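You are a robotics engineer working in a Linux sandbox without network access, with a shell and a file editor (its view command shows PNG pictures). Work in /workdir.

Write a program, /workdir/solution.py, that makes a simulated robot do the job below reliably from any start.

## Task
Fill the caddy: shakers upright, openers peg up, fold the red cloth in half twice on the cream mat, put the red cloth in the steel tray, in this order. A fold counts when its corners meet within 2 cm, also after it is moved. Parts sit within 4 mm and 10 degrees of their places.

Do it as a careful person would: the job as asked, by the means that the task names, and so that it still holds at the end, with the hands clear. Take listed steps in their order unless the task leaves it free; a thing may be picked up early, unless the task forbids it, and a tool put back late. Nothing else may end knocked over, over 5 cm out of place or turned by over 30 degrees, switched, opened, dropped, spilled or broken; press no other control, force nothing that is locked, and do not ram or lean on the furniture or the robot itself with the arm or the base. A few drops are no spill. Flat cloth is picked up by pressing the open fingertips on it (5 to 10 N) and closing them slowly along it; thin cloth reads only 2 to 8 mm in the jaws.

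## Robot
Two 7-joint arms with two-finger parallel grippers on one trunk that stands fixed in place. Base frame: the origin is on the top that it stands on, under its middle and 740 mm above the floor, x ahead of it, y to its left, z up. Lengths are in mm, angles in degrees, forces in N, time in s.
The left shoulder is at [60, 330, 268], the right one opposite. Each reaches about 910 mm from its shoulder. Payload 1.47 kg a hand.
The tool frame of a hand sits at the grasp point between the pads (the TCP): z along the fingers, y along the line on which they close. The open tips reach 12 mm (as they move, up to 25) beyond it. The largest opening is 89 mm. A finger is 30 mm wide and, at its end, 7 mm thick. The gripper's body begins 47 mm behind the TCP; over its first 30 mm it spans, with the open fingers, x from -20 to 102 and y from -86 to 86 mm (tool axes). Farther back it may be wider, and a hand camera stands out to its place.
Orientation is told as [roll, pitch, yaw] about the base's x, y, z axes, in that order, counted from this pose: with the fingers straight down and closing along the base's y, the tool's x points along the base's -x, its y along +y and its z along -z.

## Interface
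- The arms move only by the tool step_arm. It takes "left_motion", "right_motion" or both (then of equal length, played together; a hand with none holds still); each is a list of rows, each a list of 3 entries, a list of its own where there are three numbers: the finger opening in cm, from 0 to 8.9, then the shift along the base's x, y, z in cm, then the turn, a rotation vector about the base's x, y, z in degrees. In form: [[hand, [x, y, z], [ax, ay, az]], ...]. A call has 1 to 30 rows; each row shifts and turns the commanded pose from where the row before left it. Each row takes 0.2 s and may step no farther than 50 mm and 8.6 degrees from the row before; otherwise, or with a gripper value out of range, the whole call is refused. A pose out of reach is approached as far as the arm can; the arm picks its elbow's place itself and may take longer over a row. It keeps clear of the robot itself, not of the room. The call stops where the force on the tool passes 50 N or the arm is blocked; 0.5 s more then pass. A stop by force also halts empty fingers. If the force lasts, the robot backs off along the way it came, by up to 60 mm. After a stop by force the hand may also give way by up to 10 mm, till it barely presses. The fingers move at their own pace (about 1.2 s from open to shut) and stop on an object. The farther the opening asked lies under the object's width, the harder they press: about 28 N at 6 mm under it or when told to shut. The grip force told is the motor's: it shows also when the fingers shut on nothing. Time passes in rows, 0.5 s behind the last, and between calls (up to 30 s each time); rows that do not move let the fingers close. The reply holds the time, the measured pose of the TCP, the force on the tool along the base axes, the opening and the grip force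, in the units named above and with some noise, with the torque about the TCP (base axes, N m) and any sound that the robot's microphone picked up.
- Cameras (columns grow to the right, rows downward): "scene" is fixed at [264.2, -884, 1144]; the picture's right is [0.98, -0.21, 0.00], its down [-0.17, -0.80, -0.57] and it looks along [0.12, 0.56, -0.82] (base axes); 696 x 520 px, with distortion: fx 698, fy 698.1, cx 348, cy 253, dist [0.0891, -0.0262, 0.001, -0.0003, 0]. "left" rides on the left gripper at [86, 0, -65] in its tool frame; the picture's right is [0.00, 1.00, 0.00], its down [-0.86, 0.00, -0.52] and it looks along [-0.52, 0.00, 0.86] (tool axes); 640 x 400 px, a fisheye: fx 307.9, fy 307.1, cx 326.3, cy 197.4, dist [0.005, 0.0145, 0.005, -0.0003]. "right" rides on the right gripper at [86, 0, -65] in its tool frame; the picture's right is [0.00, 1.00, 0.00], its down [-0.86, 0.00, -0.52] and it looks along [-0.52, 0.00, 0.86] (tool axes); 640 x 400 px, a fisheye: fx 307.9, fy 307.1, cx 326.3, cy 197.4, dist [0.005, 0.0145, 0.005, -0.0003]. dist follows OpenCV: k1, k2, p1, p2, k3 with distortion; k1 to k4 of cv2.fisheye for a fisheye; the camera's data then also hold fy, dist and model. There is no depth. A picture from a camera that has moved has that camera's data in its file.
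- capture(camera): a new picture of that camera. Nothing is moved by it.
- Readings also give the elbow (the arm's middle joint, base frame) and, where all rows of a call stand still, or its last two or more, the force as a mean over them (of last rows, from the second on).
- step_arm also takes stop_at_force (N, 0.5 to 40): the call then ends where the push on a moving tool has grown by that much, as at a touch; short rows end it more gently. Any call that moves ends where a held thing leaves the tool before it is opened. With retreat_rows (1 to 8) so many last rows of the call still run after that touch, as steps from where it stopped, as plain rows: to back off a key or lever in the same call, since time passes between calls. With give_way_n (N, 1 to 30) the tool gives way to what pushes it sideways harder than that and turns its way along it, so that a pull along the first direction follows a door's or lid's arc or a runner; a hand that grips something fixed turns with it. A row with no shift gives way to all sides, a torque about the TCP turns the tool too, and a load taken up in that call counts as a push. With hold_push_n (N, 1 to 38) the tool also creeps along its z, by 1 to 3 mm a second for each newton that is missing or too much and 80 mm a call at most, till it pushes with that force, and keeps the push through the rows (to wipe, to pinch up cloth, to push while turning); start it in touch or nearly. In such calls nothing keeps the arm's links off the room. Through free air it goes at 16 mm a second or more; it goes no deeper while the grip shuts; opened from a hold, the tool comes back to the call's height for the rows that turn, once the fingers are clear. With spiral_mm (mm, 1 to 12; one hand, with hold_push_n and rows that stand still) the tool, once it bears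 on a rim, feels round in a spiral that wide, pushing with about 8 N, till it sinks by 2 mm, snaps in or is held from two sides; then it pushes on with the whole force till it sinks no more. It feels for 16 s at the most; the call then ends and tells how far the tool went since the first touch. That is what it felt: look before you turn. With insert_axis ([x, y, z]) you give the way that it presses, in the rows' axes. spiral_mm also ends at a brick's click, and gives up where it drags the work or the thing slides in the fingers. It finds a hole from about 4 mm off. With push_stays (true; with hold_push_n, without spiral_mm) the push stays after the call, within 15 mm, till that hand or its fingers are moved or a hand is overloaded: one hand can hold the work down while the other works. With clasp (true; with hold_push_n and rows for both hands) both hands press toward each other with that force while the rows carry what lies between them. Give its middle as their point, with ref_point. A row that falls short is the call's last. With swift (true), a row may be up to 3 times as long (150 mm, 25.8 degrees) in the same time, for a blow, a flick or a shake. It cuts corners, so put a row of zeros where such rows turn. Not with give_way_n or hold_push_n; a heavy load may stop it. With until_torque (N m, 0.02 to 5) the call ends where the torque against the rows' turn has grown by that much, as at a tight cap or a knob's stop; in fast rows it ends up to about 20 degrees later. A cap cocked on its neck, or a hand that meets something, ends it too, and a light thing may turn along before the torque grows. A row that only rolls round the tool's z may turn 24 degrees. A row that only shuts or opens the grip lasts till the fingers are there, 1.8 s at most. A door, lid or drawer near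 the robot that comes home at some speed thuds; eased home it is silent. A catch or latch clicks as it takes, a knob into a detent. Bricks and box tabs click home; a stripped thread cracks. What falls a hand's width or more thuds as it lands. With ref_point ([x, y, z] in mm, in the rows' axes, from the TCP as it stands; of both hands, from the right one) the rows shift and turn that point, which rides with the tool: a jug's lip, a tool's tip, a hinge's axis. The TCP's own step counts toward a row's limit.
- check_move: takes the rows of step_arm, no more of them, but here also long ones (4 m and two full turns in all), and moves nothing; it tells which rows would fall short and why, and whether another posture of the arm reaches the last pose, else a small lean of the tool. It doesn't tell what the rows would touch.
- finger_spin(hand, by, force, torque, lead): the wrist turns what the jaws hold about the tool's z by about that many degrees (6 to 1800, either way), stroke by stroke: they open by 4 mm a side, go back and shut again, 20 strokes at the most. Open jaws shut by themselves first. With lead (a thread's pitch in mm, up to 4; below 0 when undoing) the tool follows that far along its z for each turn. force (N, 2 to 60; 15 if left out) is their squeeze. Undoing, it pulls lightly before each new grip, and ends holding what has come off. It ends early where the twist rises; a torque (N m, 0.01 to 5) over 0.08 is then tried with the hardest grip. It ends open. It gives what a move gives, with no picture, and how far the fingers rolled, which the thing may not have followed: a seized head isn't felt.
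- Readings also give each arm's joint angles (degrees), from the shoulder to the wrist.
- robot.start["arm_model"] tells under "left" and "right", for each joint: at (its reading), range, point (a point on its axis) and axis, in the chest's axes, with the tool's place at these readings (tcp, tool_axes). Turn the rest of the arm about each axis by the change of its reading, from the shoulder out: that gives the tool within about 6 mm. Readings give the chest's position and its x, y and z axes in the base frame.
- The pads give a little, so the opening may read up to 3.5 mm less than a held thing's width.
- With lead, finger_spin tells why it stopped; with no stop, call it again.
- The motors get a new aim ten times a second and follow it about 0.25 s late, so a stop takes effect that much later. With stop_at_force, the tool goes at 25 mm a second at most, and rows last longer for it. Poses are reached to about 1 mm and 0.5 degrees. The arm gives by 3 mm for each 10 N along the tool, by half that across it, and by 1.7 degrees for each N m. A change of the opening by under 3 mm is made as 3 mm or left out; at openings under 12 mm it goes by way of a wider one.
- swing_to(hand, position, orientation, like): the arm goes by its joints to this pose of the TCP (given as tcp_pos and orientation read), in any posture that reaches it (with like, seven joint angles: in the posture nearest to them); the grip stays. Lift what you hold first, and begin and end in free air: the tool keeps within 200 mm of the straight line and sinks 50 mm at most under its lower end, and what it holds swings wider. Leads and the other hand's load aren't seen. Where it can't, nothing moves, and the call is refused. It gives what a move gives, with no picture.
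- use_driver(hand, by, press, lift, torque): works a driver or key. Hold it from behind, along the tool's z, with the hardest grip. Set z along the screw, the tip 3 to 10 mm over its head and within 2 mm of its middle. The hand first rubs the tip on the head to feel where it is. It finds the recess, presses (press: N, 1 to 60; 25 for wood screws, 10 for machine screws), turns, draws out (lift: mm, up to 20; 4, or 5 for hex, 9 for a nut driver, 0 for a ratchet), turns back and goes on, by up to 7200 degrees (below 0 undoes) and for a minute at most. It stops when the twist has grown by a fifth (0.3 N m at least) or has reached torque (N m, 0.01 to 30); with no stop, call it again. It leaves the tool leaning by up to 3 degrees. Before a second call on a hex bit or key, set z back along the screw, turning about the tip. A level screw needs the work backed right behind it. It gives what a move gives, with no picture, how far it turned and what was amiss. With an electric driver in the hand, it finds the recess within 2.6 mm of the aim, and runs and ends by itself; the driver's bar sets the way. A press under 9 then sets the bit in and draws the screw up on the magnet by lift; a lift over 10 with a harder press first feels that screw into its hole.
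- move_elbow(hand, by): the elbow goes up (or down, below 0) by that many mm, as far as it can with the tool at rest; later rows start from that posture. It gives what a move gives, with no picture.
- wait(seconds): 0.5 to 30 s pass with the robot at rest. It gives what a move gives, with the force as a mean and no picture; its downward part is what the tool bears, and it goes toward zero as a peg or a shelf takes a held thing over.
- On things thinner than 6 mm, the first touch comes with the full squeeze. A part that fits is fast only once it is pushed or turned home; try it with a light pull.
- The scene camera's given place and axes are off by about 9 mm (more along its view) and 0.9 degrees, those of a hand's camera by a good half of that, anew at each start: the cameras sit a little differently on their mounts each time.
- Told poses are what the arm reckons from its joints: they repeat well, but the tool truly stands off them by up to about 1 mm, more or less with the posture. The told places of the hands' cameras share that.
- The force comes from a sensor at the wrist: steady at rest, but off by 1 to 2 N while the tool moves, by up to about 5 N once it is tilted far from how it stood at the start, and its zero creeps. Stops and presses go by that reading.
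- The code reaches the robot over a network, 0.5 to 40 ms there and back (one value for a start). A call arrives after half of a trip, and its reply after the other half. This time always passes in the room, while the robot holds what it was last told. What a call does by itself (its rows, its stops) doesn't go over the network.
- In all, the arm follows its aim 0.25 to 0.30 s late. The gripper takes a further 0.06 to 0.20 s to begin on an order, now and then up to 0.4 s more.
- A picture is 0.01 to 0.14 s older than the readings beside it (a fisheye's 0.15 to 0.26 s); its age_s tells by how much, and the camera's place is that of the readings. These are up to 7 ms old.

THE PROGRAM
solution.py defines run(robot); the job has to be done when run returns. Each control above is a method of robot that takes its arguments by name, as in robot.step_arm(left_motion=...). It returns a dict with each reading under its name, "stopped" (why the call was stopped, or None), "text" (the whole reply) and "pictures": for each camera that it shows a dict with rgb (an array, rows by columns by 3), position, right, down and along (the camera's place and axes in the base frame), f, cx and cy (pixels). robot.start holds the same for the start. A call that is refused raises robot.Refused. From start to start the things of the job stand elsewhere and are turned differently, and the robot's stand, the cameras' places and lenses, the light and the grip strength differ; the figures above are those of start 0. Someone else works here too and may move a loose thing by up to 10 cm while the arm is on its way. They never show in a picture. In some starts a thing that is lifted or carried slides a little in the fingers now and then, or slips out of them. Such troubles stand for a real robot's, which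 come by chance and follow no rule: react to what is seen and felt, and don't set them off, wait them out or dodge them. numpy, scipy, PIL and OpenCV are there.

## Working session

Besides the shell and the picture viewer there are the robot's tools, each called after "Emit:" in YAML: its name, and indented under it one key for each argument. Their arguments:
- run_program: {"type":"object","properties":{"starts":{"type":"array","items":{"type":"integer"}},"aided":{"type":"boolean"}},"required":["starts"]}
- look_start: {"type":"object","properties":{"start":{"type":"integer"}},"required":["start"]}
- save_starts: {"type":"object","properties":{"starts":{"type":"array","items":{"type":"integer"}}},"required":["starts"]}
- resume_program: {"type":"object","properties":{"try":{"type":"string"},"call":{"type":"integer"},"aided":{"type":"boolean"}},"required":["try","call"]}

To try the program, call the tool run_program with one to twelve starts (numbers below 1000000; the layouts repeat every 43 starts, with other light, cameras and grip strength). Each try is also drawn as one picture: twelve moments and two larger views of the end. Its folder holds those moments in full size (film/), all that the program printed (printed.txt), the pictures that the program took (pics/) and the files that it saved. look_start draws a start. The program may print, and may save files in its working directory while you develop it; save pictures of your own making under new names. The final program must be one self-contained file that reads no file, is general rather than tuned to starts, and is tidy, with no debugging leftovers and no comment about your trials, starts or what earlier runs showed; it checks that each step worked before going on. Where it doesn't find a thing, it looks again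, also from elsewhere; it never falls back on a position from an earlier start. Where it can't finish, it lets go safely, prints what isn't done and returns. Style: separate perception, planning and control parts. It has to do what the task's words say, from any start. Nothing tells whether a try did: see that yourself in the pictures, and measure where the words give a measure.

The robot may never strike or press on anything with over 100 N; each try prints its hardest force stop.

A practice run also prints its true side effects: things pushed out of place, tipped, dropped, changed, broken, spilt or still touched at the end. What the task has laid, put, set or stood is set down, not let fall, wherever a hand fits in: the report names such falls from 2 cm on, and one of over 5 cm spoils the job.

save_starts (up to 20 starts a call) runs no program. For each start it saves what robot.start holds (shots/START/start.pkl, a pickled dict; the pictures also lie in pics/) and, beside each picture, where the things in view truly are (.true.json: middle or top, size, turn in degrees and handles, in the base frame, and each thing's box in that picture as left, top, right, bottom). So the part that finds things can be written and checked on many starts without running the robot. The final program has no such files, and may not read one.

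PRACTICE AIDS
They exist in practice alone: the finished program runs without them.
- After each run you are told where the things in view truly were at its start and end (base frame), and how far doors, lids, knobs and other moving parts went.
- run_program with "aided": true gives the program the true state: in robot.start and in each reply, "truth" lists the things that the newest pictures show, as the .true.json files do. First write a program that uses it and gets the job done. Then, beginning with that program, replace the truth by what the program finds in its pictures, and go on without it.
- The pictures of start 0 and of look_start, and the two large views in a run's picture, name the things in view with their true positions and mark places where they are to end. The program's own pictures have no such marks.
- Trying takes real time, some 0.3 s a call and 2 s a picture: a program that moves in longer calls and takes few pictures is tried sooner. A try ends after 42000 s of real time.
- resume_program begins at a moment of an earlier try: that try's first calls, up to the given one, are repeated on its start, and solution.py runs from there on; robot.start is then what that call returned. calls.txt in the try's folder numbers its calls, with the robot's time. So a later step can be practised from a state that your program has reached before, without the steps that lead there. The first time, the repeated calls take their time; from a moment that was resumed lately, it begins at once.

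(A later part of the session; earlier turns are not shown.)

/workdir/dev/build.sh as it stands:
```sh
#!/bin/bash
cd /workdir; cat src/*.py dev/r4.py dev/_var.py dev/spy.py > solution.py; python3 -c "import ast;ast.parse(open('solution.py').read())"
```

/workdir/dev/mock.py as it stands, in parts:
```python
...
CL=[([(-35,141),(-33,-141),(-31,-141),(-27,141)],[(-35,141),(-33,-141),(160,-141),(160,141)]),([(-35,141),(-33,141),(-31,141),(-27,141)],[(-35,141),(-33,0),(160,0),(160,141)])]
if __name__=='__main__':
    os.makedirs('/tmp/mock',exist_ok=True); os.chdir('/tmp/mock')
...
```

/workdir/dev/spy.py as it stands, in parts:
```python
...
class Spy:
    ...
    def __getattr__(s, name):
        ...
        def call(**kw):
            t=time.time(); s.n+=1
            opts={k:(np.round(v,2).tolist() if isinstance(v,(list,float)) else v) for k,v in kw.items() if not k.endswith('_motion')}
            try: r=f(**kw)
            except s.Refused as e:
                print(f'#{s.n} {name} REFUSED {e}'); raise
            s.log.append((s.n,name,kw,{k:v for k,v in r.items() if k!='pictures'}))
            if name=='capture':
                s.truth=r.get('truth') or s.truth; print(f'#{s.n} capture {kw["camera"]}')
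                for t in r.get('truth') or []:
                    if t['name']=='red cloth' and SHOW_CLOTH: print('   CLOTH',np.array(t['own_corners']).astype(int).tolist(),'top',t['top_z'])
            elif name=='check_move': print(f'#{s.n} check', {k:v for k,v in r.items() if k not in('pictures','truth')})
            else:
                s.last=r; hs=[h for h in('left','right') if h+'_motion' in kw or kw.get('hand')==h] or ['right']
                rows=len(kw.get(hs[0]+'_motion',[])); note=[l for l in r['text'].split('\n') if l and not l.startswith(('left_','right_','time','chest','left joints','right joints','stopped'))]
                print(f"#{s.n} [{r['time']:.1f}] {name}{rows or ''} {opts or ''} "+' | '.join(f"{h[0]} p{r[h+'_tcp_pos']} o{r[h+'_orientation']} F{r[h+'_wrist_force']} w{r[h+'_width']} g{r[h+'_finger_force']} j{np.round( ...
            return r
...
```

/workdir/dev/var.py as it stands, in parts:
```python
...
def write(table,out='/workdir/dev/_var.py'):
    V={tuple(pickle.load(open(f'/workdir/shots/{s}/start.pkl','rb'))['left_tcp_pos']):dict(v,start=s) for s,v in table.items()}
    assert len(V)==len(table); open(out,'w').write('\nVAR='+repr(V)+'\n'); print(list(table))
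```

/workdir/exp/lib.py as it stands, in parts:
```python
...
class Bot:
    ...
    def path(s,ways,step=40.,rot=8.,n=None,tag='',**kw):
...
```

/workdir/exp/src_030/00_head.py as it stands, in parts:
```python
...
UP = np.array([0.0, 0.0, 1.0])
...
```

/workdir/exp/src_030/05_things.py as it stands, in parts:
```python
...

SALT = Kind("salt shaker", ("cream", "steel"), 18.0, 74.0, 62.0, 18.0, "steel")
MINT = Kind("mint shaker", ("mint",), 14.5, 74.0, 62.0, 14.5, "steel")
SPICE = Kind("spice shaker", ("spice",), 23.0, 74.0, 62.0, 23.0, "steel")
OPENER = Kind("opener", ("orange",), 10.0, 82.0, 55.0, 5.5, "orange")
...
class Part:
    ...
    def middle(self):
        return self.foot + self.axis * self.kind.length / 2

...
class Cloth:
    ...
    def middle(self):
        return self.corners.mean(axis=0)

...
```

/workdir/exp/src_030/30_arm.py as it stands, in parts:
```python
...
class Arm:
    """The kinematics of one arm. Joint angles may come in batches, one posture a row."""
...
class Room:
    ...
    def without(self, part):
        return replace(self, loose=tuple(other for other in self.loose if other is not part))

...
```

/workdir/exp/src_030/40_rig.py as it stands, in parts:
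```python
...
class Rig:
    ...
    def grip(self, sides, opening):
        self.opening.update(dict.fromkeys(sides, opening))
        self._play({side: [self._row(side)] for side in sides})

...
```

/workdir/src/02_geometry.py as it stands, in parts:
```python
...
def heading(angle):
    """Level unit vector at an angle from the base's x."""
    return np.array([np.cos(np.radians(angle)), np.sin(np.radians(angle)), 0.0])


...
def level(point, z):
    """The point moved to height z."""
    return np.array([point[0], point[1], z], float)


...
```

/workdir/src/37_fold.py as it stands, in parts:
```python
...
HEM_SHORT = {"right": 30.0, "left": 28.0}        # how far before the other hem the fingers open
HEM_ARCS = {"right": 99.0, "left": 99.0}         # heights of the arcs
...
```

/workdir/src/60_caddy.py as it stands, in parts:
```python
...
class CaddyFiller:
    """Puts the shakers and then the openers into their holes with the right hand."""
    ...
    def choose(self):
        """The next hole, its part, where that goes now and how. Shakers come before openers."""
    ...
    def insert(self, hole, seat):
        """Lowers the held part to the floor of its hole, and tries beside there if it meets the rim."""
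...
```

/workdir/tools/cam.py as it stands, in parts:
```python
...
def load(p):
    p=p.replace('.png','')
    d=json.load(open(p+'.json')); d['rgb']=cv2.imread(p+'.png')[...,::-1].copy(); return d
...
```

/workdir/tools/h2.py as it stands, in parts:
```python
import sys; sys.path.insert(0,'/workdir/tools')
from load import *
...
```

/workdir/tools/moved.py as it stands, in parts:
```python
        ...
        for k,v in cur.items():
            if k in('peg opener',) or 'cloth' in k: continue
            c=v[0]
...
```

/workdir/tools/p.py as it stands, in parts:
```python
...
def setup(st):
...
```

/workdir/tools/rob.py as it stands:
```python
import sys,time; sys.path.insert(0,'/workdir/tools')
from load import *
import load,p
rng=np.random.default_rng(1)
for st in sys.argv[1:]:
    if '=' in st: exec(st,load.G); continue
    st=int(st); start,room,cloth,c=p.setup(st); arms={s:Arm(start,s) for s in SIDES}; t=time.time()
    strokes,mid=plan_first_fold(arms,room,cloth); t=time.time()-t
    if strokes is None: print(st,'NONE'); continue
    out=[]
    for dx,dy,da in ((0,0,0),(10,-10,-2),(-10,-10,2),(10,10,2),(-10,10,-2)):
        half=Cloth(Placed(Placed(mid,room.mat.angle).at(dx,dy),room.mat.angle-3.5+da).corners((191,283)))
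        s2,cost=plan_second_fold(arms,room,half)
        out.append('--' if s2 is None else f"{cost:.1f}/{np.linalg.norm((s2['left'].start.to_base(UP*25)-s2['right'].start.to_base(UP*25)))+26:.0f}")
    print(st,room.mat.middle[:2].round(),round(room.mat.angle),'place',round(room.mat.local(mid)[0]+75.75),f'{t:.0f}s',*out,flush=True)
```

```bash
cd /workdir && sed -n 1,140p src/50_scout.py; grep -n "class Room" -A70 src/30_arm.py; cat runs/031_start1063/printed.txt
```

```text
# ---------------------------------------------------------------- control: looking

PARK = Pose(np.array([260.0, 330.0, 340.0]), 300.0)          # of the left hand
# The place of the right hand's camera and the hand's yaw for the first views of the table.
OVERVIEWS = (((350.0, -250.0, 420.0), 180.0), ((300.0, -250.0, 400.0), 90.0))
# What it looks at when these do not show everything.
SEARCH_TARGETS = ((450, -330, 0), (200, -230, 0), (300, -480, 0), (420, -30, 0), (200, 50, 0), (550, -180, 0))


class Scout:
    """Looks with the right hand's camera and keeps `room` up to date."""

    def __init__(self, rig):
        self.rig = rig
        self.arm = rig.arms["right"]
        self.room = Room()
        self.mount = np.zeros(6)
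        self.table = None

    def shoot(self):
        return self.rig.robot.capture(camera="right")["pictures"]["right"]

    def look(self):
        return Picture(self.shoot(), self.mount, self.table)

    def look_at(self, target, distance, yaws=range(0, 360, 15), aims=(0, 15)):
        """A picture of the target from the best pose that the hand can get to."""
        rig = self.rig
        (left,) = arm_balls(rig.arms["left"], [rig.pose("left")], rig.joints("left")[None], WIDEST)
        room = replace(self.room, other_arm=left[left[:, 3] > 10] + (0, 0, 0, 10))
        for pose, posture in plan_looks(self.arm, room, target, distance, yaws, aims)[:12]:
            if plan_travel(self.arm, room, rig.pose("right"), rig.joints("right"), pose, rig.opening["right"]) is not None:
                rig.travel("right", room, pose, posture)
                return self.look()
        raise Failure("there is no place to look from")

    def park_left(self):
        start = self.rig.pose("left")
        raised = start.at_height(max(start.point[2], PARK.point[2]))
        self.rig.move({"left": [raised, replace(raised, point=PARK.point, yaw=raised.yaw + 60)]})
        self.rig.swing("left", PARK, self.rig.arms["left"].postures([PARK])[0][0])

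    def unwind(self):
        """Turns the right hand away from the end of its wrist's range."""
        start = self.rig.pose("right")
        turn = self.arm.sense * np.clip(self.rig.joints("right")[6], -80, 80)
        self.rig.move({"right": [replace(start, yaw=start.yaw + turn)]})

    def overviews(self):
        shots = []
        for place, yaw in OVERVIEWS:
            pose = Pose(np.zeros(3), yaw, CAMERA_LEAN).carrying(CAMERA, np.array(place))
            (posture,), _ = self.arm.postures([pose])
            self.rig.travel("right", self.room, self.arm.wound(pose, posture), posture)
            shots.append(self.shoot())
        return shots

    def search(self, pictures, find, what, first_targets=()):
        """What find(pictures) gives, with pictures from elsewhere added until it gives something."""
        for target in (*first_targets, *SEARCH_TARGETS):
            if (found := find(pictures)) is not None:
                return found
            try:
                pictures.append(self.look_at(np.array(target, float), 380.0))
            except Failure as failure:
                print(f"A look was left out: {failure}")
        if (found := find(pictures)) is None:
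            raise Failure(f"{what} was not found")
        return found

    def survey(self):
        """Finds the mat, calibrates the camera on the cloth and measures the surroundings; gives the pictures."""
        self.park_left()
        self.unwind()
        shots = self.overviews()
        self.table = table_colour(shots)
        pictures = [Picture(shot, self.mount, self.table) for shot in shots]
        self.find_surroundings(pictures)
        middle = self.room.mat.middle
        azimuth = bearing(middle - self.arm.shoulder)
        for distance, turn in ((240.0, 60), (380.0, 150), (240.0, 240)):
            pictures.append(self.look_at(middle, distance, yaws=azimuth + turn + np.array([0, -15, 15, -30, 30])))
        self.mount = calibrate_mount([picture.shot for picture in pictures[-3:]], shots, self.table, middle)
        pictures = [Picture(picture.shot, self.mount, self.table) for picture in pictures]
        self.find_surroundings(pictures)
        return pictures

    def find_surroundings(self, pictures):
        room = self.room
        room.mat = self.search(pictures, lambda seen: find_mat(seen, room.mat), "the mat")
        room.wall = find_wall(pictures, room.mat)
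        room.tray = self.search(pictures, lambda seen: find_tray(seen, room.tray), "the tray")

    def find_parts(self, pictures):
        """Finds the caddy and the parts that are not in it yet."""
        room = self.room
        room.caddy = self.search(pictures, lambda seen: find_caddy(seen, room.filled), "the caddy")
        wanted = [kind for hole, (kind, _, _) in enumerate(HOLES) if hole not in room.filled]
        loose = []
        for kind in dict.fromkeys(wanted):
            def enough(seen):
                parts = find_parts(seen, kind, room.floor)
                return parts[:wanted.count(kind)] if len(parts) >= wanted.count(kind) else None

            loose += self.search(pictures, enough, f"the {kind.name}")
        room.loose = tuple(loose)

    def check_caddy(self):
        """Looks into the caddy, and closer where a part seems missing; notes which holes are filled and gives the pictures."""
        room = self.room
        pictures = [self.look_at(room.caddy.middle, 290.0, yaws=room.caddy.angle + np.arange(0, 360, 30))]
        fitted, share = fit_caddy(pictures, room.caddy, room.filled)
        guesses = [fitted] if share > 0.6 else [room.caddy, fitted, find_caddy(pictures, room.filled) or fitted]
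        room.caddy = max(guesses, key=lambda caddy: len(filled_holes(pictures, caddy)))
        for hole in room.filled:
            if hole not in filled_holes(pictures, room.caddy):
                pictures.append(self.look_at(seated(room.caddy, hole).middle, 260.0, aims=(0,)))
        room.filled = filled_holes(pictures, room.caddy)
        print("  check", round(share, 2), sorted(room.filled), len(pictures))
        return pictures

    def check_tray(self):
        """Looks at the tray again, which may have the cloth in it."""
        room = self.room
        pictures = [self.look_at(level(room.tray.middle, 0), 360.0)]
        room.tray = self.search(pictures, lambda seen: find_tray(seen, room.tray, ["cloth"]), "the tray")
        print("  tray", room.tray.middle.round(1), round(room.tray.angle, 1))

    def find_parts_anew(self):
        """Looks for the caddy and the parts again, first where the hand is."""
        pictures = []
        try:
            pictures.append(self.look_at(level(self.rig.pose("right").point, 0), 300.0))
        except Failure as failure:
            print(f"A look was left out: {failure}")
        pictures += [Picture(shot, self.mount, self.table) for shot in self.overviews()]
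        self.room.caddy = self.search(pictures, lambda seen: find_caddy(seen, self.room.filled), "the caddy")
        self.find_parts(pictures + self.check_caddy())
158:class Room:
159-    """What is known of the table. `filled` holds the numbers of the caddy's filled holes;
160-    with an `allowance` the things count as that much smaller; `other_arm` holds balls that cover it."""
161-    mat: Placed = None
162-    wall: Placed = None
163-    tray: Placed = None
164-    caddy: Placed = None
165-    loose: tuple = ()
166-    filled: frozenset = frozenset()
167-    allowance: float = 0.0
168-    other_arm: tuple = ()
169-
170-    @property
171-    def seated(self):
172-        return [seated(self.caddy, hole) for hole in self.filled]
173-
174-    def without(self, part):
175-        return replace(self, loose=tuple(other for other in self.loose if other is not part))
176-
177-    def floor(self, points):
178-        """The height on which a part would rest at the points."""
179-        boxes = ((self.mat, MAT_SIZE, MAT_TOP), (self.tray, TRAY_SIZE, TRAY_FLOOR), (self.caddy, CADDY_SIZE, CADDY_TOP))
180-        return np.max([top * (abs(box.local(points)) < np.array(size) / 2).all(axis=-1)
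181-                       for box, size, top in boxes], axis=0)
182-
183-    def inland(self, point):
184-        """How far at least a point is from the table's edge, going by what stands on the table."""
185-        corners = np.concatenate([self.mat.corners(MAT_SIZE), self.tray.corners(TRAY_SIZE),
186-                                  self.caddy.corners(CADDY_SIZE)])
187-        return cv2.pointPolygonTest(cv2.convexHull(corners[:, :2].astype(np.float32)), point[:2].tolist(), True)
188-
189-    def bare(self, part):
190-        """Whether a part would rest on the bare table there, with room round it."""
191-        balls = part_balls(part)
192-        off_mat = (abs(self.mat.local(balls[:, :3])) > np.array(MAT_SIZE) / 2 + 8).any(axis=1).all()
193-        return off_mat and self.inland(part.middle) > 25 and self.gaps(balls * (1, 1, 0, 1) + (0, 0, 10, 0), steep=10.0) > 20
194-
195-    def gaps(self, balls, steep=1.0):
196-        """The least distance of each set of balls from the things in the room. Heights over the
197-        table, the mat and the caddy count `steep` times, for the fingers may come close to these."""
198-        points, radii = balls[..., :3], balls[..., 3] - self.allowance
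199-
200-        def over(top):
201-            return (points[..., 2] - radii - top) * steep + radii
202-
203-        gaps = [over(0.0), np.hypot(points[..., 0], points[..., 1]) - MAST_RADIUS]
204-        if self.wall is not None:
205-            gaps.append(-self.wall.local(points)[..., 0] - 20)
206-        for box, size, height in ((self.mat, MAT_SIZE, over(MAT_TOP)), (self.caddy, CADDY_SIZE, over(CADDY_TOP)),
207-                                  (self.tray, TRAY_SIZE, points[..., 2] - TRAY_RIM)):
208-            if box is not None:
209-                beyond = abs(box.local(points)) - np.array(size) / 2
210-                gaps.append(outside(beyond[..., 0], beyond[..., 1], height))
211-        for part in (*self.loose, *self.seated):
212-            along = (points - part.middle) @ part.axis
213-            aside = np.linalg.norm(points - part.middle - along[..., None] * part.axis, axis=-1)
214-            gaps.append(outside(abs(along) - part.kind.length / 2, aside - part.kind.radius))
215-        gaps += [np.linalg.norm(points - ball[:3], axis=-1) - ball[3] for ball in self.other_arm]
216-        return (np.min(gaps, axis=0) - radii).min(axis=-1)
217-
218-
219-def placed_balls(poses, balls):
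220-    """Balls of the tool frame in the base frame, one set a pose."""
221-    return np.array([np.c_[pose.to_base(balls[:, :3]), balls[:, 3]] for pose in poses])
222-
223-
224-def arm_balls(arm, poses, joints, opening):
225-    """Balls that cover the hand and the arm, one set a pose."""
226-    return np.concatenate([placed_balls(poses, hand_balls(opening)), arm.link_balls(joints) + (0, 0, 0, 8)], axis=1)
227-
228-
Looking again, because the hand cannot get at the opener.
Looking again, because the hand cannot get at the opener.
Looking again, because the hand cannot get at the opener.
Looking again, because the hand cannot get at the opener.
Looking again, because the hand cannot get at the opener.
Looking again, because the hand cannot get at the opener.
Looking again, because the hand cannot get at the opener.
Looking again, because the hand cannot get at the opener.
Looking again, because the hand cannot get at the opener.
Looking again, because the hand cannot get at the opener.
Looking again, because the hand cannot get at the opener.
Looking again, because the hand cannot get at the opener.
Looking again, because the hand cannot get at the opener.
Looking again, because the hand cannot get at the opener.
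Not done: filling the caddy, because not every part got into its hole.
```

```bash
cd /workdir && cat > tools/cp.py <<'EOF'
# caddy planner from the true places: cp.py STARTS  (a trailing +dx,dy shifts the openers)
import sys,time; sys.path.insert(0,'/workdir/tools')
from load import *
import load,p,types
KIND={'salt shaker':SALT,'mint shaker':MINT,'spice shaker':SPICE,'peg opener':OPENER}
def things(st):
    t=json.load(open(glob.glob(f'shots/{st}/**/*scene*.true.json',recursive=True)[0])); return t['things']
def room_of(st,flip=0):
    start,room,cloth,c=p.setup(st); loose=[]
    for t in things(st):
        if t['name'] in KIND:
            k=KIND[t['name']]; m=np.array(t['centre'],float)
            if t['tilt']<45: loose.append(Part(k,level(m,0),UP))
            else:
                ax=heading(t['yaw']+90+180*flip); loose.append(Part(k,level(m,k.radius)-ax*k.length/2,ax))
    return start,replace(room,loose=tuple(loose),filled=frozenset())
def play(start,room):
    f=CaddyFiller.__new__(CaddyFiller); f.room=room; f.arm=Arm(start,'right'); out=[]
    for _ in range(9):
        if len(room.filled)==5: break
        t=time.time()
        try: hole,part,goal,tr=f.choose()
        except Failure as e: out.append('FAIL '+str(e)+str([q.middle[:2].round() for q in room.loose])); break
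        room.loose=room.without(part).loose
        if goal.in_caddy: room.filled|={hole}
        else: room.loose+=(goal,)
        out.append(f"{hole if goal.in_caddy else 'shunt'}"+(f"r{tr.grip.roll:.0f}" if abs(tr.grip.roll)>.5 else '')+(f"({time.time()-t:.0f}s)" if time.time()-t>4 else ''))
    return ' '.join(out)
if __name__=='__main__':
  for st in sys.argv[1:]:
    if '=' in st: exec(st,load.G); continue
    for flip in (0,1):
        start,room=room_of(int(st),flip); print(st,flip,len(room.loose),play(start,room),flush=True)
EOF
timeout 550 python3 tools/cp.py 31 0 4
```

```text
31 0 5 0 2 4 1r9 3
31 1 5 0 2 4 1r-9 3
0 0 5 0 2 4 1 3
0 1 5 0 2 4 1 3
4 0 5 0 2 4 1 3
4 1 5 0 2 4 1 3
```

View /workdir/runs/031_start1063/film.png

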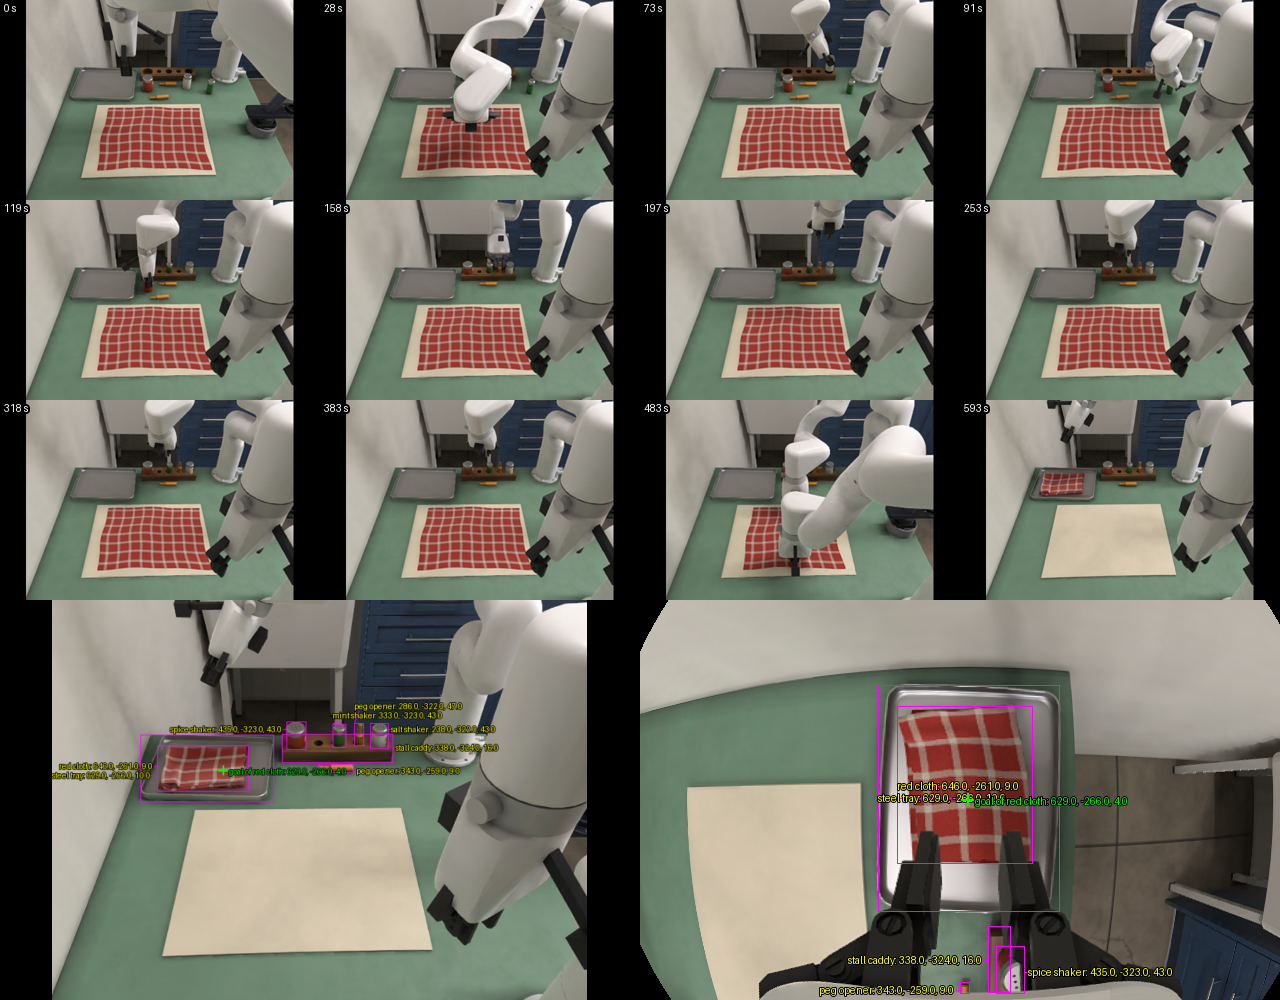

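```bash
cd /workdir && (timeout 3000 python3 tools/cp.py $(seq 1 42) > /tmp/cp_all.txt 2>&1 &) ; cat tools/f4.py tools/f5.py tools/f6.py tools/pk.py tools/fin.py; cat dev/_var.py | head -c 1500
```

```text
import sys; sys.path.insert(0,'/workdir/tools')
from load import *
from st import runs,I,sp,loc
# per stage: c0-c3 | c1-c2 | c2-c3 (rotated into the packet's axes at the end), z1 z2
for r in runs(sys.argv[1]):
    try: D=pickle.load(open(r+'/stages.pkl','rb'))
    except Exception: continue
    S=D['S']; o=r.split('start')[1]+': '+' '.join(f'{k}={v}'.replace(' ','') for k,v in D['v'].items() if k!='start'); seen=0
    for i,s in enumerate(S):
        t=s['tag']; c=s.get('c')
        if c is None: continue

        if t=='m1': seen=1; o+=f" m1 {I(c[0]-c[3])}{I(c[1]-c[2])}t{s['t']['top_z']:.0f}"
        if t=='lift' and seen==1: o+=f" w{s['w'][0]}/{s['w'][1]} lift{I(c[1]-c[2])}"
        if t in('laid','pat') and seen==1: o+=f" {t}{I(c[1]-c[2])}{I(c[2]-c[3])}"+(f"z{I(s['z'][1:3])}" if t=='pat' else '')
        if t=='m2': seen=2; o+=f" m2 {I(c[0]-c[3])}{I(c[1]-c[2])}{I(c[2]-c[3])}z{I(s['z'][1:3])}*{sp(np.c_[c,s['z']]):.0f}* t{s['t']['top_z']:.0f} s{Cloth(s['seen_cloth']).sides[0,1]:.0f}"
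    print(o)
import sys; sys.path.insert(0,'/workdir/tools')
from load import *
from st import runs,I,sp,loc
for n in sys.argv[1:]:
  for r in runs(n):
    try: D=pickle.load(open(r+'/stages.pkl','rb'))
    except Exception: continue
    S=D['S']; T=[s['tag'] for s in S]
    if 'm1' not in T: continue
    i=T.index('m1'); 
    try: j=T.index('laid',i); k=T.index('m2',j)
    except ValueError: continue
    if T[i+1:j].count('lift')!=1: continue
    m1,pre,lift,top,laid,m2=S[i],S[i+1],S[i+2],S[j-1],S[j],S[k]; fin=S[-1]
    seen=loc(m1['mat'],m1['seen_cloth']); c=m1['c']; sh=top.get('shift'); a=np.radians(m1['mat']['angle'])
    sh=None if sh is None else sh[:2]@np.array([[np.cos(a),-np.sin(a)],[np.sin(a),np.cos(a)]])
    print(r[-11:].replace('_start','/'),'see0',I(seen[0]-c[1]),'see3',I(seen[3]-c[0]),'pre',I(pre['tips'][0]-c[2]),'lift',I(lift['c'][2]-lift['tips'][0]),'z%.0f'%lift['z'][2],'w',lift['w'][0],'c3mv',I(laid['c'][3]-c[3]),'sh',sh is not None and I(sh),'tips-c3',I(laid['tips'][0]-laid['c'][3]),'c2-tips',I(laid['c'][2]-laid['tips'][0]),'z%.0f'%laid['z'][2],'d',I(m2['c'][2]-m2['c'][3]),I(fin['c'][2]-fin['c'][3]))
import sys; sys.path.insert(0,'/workdir/tools')
from load import *
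from st import runs,I,sp,loc
for n in sys.argv[1:]:
  for r in runs(n):
    try: D=pickle.load(open(r+'/stages.pkl','rb'))
    except Exception: continue
    S=D['S']; T=[s['tag'] for s in S]
    if 'm1' not in T: continue
    i=T.index('m1'); 
    try: j=T.index('laid',i); k=T.index('m2',j)
    except ValueError: continue
    if T[i+1:j].count('lift')!=1: continue
    m1,pre,lift,top,laid,m2=S[i],S[i+1],S[i+2],S[j-1],S[j],S[k]; fin=S[-1]
    c=m1['c']; sh=top.get('shift'); a=np.radians(m1['mat']['angle'])
    sh=None if sh is None else sh[:2]@np.array([[np.cos(a),-np.sin(a)],[np.sin(a),np.cos(a)]])
    def farleft(s): h=s['hull']; return h[np.argmax(h[:,0]+h[:,1])]
    print(r[-11:].replace('_start','/'),{k:v for k,v in D['v'].items() if k in('il','ir')},'c3:',*[I(s['c'][3]-c[3]) for s in (lift,top,laid,m2)],'sh',sh is not None and I(sh),'farleft',*[I(farleft(s)-farleft(m1)) for s in (lift,top,laid,m2)],'top z',[round(s['t']['top_z']) for s in(laid,m2)],'d',I(laid['c'][2]-laid['c'][3]),I(m2['c'][2]-m2['c'][3]), 'wL',lift['w'][1])
import sys; sys.path.insert(0,'/workdir/tools')
from load import *
from st import runs,I,sp,loc
ims=[]
for n in sys.argv[1:]:
  for r in runs(n):
    try: D=pickle.load(open(r+'/stages.pkl','rb'))
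    except Exception: continue
    S=D['S']; T=[s['tag'] for s in S]; run=r.split('/')[-1]
    k=[i for i,t in enumerate(T) if t=='m2' and T[i-1]=='pat']
    if not k: continue
    col=[]
    for s in (S[k[0]],S[-1]):
        p=stage_pic(run,s); c=s['seen_cloth']; g=Grid(level(c.mean(0),12),(260,220),1.0,bearing(c[1]-c[0])); im=topview(p,g).copy()
        if 't' in s:
          for q,colr in zip(s['t']['own_corners'],((255,0,0),(0,255,0),(0,255,255),(255,255,255))):
            eye=np.array(p.position) if hasattr(p,'position') else None
            d=np.linalg.norm(g.points[...,:2]-np.array(q[:2]),axis=2); a,b=np.unravel_index(d.argmin(),d.shape); cv2.circle(im,(int(b),int(a)),2,colr,-1)
        cv2.putText(im,run[2:].replace('_start','/'),(2,14),0,0.5,(0,0,0),1); col.append(im)
    ims.append(np.vstack(col))
while len(ims)%8: ims.append(ims[0]*0)
cv2.imwrite('view/pk.png',np.vstack([np.hstack(ims[i:i+8]) for i in range(0,len(ims),8)]))
# final spreads from pasted own corners: start: [[..]x4]
import sys,numpy as np,itertools
def rep(st,c,ang):
    c=np.array(c,float); a=np.radians(ang); R=np.array([[np.cos(a),-np.sin(a)],[np.sin(a),np.cos(a)]]); d=(c-c[3])[:,:2]@R
    P=list(itertools.combinations(range(4),2))
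    print(st,'2D %.0f 3D %.0f'%(max(np.linalg.norm(c[i,:2]-c[j,:2]) for i,j in P),max(np.linalg.norm(c[i]-c[j]) for i,j in P)),'c0',d[0].round(),'c1',d[1].round(),'c2',d[2].round(),'z',c[:,2])

VAR={(391.2, -28.5, 310.3): {'SINK': 5, 'CREASE_LEANS': (30, 15), 'hem': (48, 6, 36, 4), 'ir': 38, 'nocaddy': 1, 'stop': 1, 'start': 6}, (462.4, 16.5, 253.2): {'SINK': 6.5, 'hem': (48, 10, 36, 4), 'ir': 38, 'nocaddy': 1, 'stop': 1, 'start': 8}, (556.7, 19.9, 273.5): {'SINK': 5, 'CREASE_LEANS': (30, 15), 'cl': 15, 'hem': (48, 10, 36, 3), 'ir': 38, 'nocaddy': 1, 'stop': 1, 'start': 11}, (462.8, 6.6, 301.5): {'SINK': 6.5, 'cl': 15, 'hem': (48, 10, 36, 5), 'ir': 38, 'nocaddy': 1, 'stop': 1, 'start': 15}, (462.8, -16.0, 348.7): {'CREASE_LEANS': (30, 15), 'cl': 15, 'hem': (48, 6, 36, 5), 'ir': 38, 'nocaddy': 1, 'stop': 1, 'start': 16}, (496.7, 2.0, 305.1): {'SINK': 6.5, 'DRAG': 60, 'hem': (48, 6, 36, 3), 'ir': 38, 'nocaddy': 1, 'stop': 1, 'start': 17}, (462.6, -11.2, 339.6): {'SINK': 5, 'CREASE_LEANS': (30, 15), 'hem': (48, 15, 36, 4), 'ir': 38, 'nocaddy': 1, 'stop': 1, 'start': 18}, (460.9, -41.1, 252.0): {'SINK': 5, 'CREASE_LEANS': (30, 15), 'cl': 15, 'hem': (48, 15, 36, 3), 'ir': 38, 'nocaddy': 1, 'stop': 1, 'start': 21}, (462.2, -22.3, 267.2): {'SINK': 6.5, 'hem': (56, 10, 44, 3.3), 'ir': 38, 'nocaddy': 1, 'stop': 1, 'start': 29}, (389.8, 44.5, 329.2): {'CREASE_LEANS': (30, 15), 'cl': 15, 'hem': (56, 6, 44, 3.3), 'ir': 38, 'nocaddy': 1, 'stop': 1, 'start': 30}, (461.2, -37.4, 224.8): {'SINK': 6.5, 'DRAG': 60, 'hem': (48, 10, 36, 4), 'ir': 38, 'nocaddy': 1, 'stop': 1, 'start': 35}, (462.8, -8.8, 324.7): {'SINK': 6.5, 'cl': 15, 'hem': (48, 4, 36, 4), 'ir': 38, 'nocaddy': 1, 'sto
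```

```bash
cd /workdir && python3 - <<'EOF'
import sys; sys.path.insert(0,'dev'); import var
A=lambda r,l,sl=28.0,**k:dict(HEM_ARCS={"right":r,"left":l},HEM_SHORT={"right":30.0,"left":sl},**k)
n=dict(nocaddy=1)
var.write({31:A(99,99),0:A(99,99,40.,**n),1:A(75,75,**n),4:A(75,75,**n),2:A(55,55,**n),7:A(55,55,**n),3:A(90,60,**n),10:A(90,60,**n),5:A(42,42,**n),13:A(42,42,**n),8:A(75,75,40.,**n),20:A(75,75,40.,**n)})
EOF
sed -i 's/top,laid,m2=S\[i\],S\[i+1\],S\[i+2\],S\[j-1\]/top,laid,m2=S[i],S[i+1],S[i+2],S[T.index("top",i)]/' tools/f5.py tools/f6.py
timeout 500 python3 tools/rob.py 'HEM_ARCS={"right":42,"left":42}' 5 13 'HEM_ARCS={"right":55,"left":55}' 2 7; dev/build.sh; cat /tmp/cp_all.txt
```

```text
[31, 0, 1, 4, 2, 7, 3, 10, 5, 13, 8, 20]
5 [379. -20.] 0 place 120 7s 1.5/180 1.6/180 1.5/180 1.5/180 2.1/180
13 [282.  42.] 45 place 180 25s 3.0/180 2.5/180 2.8/180 3.0/180 3.0/180
2 [429. -20.] 0 place 120 8s 2.3/180 2.5/180 1.5/180 1.9/180 2.5/180
7 [353. -29.] 45 place 120 8s 2.5/180 2.5/180 2.8/180 2.5/180 2.5/180
1 0 5 0 2 4 1 3
1 1 5 0 2 4 1r-9 3
2 0 5 0 2 4 1 3
2 1 5 0 2 4 1r14 3(4s)
3 0 5 0 2 4 1 3
3 1 5 0 2 4 1r-8 3
4 0 5 0 2 4 1 3
4 1 5 0 2 4 1 3(4s)
5 0 5 0 2 4 1 3
5 1 5 0 2 4 1(9s) shunt(7s) 3
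6 0 5 4 2 0 3(7s) 1
```

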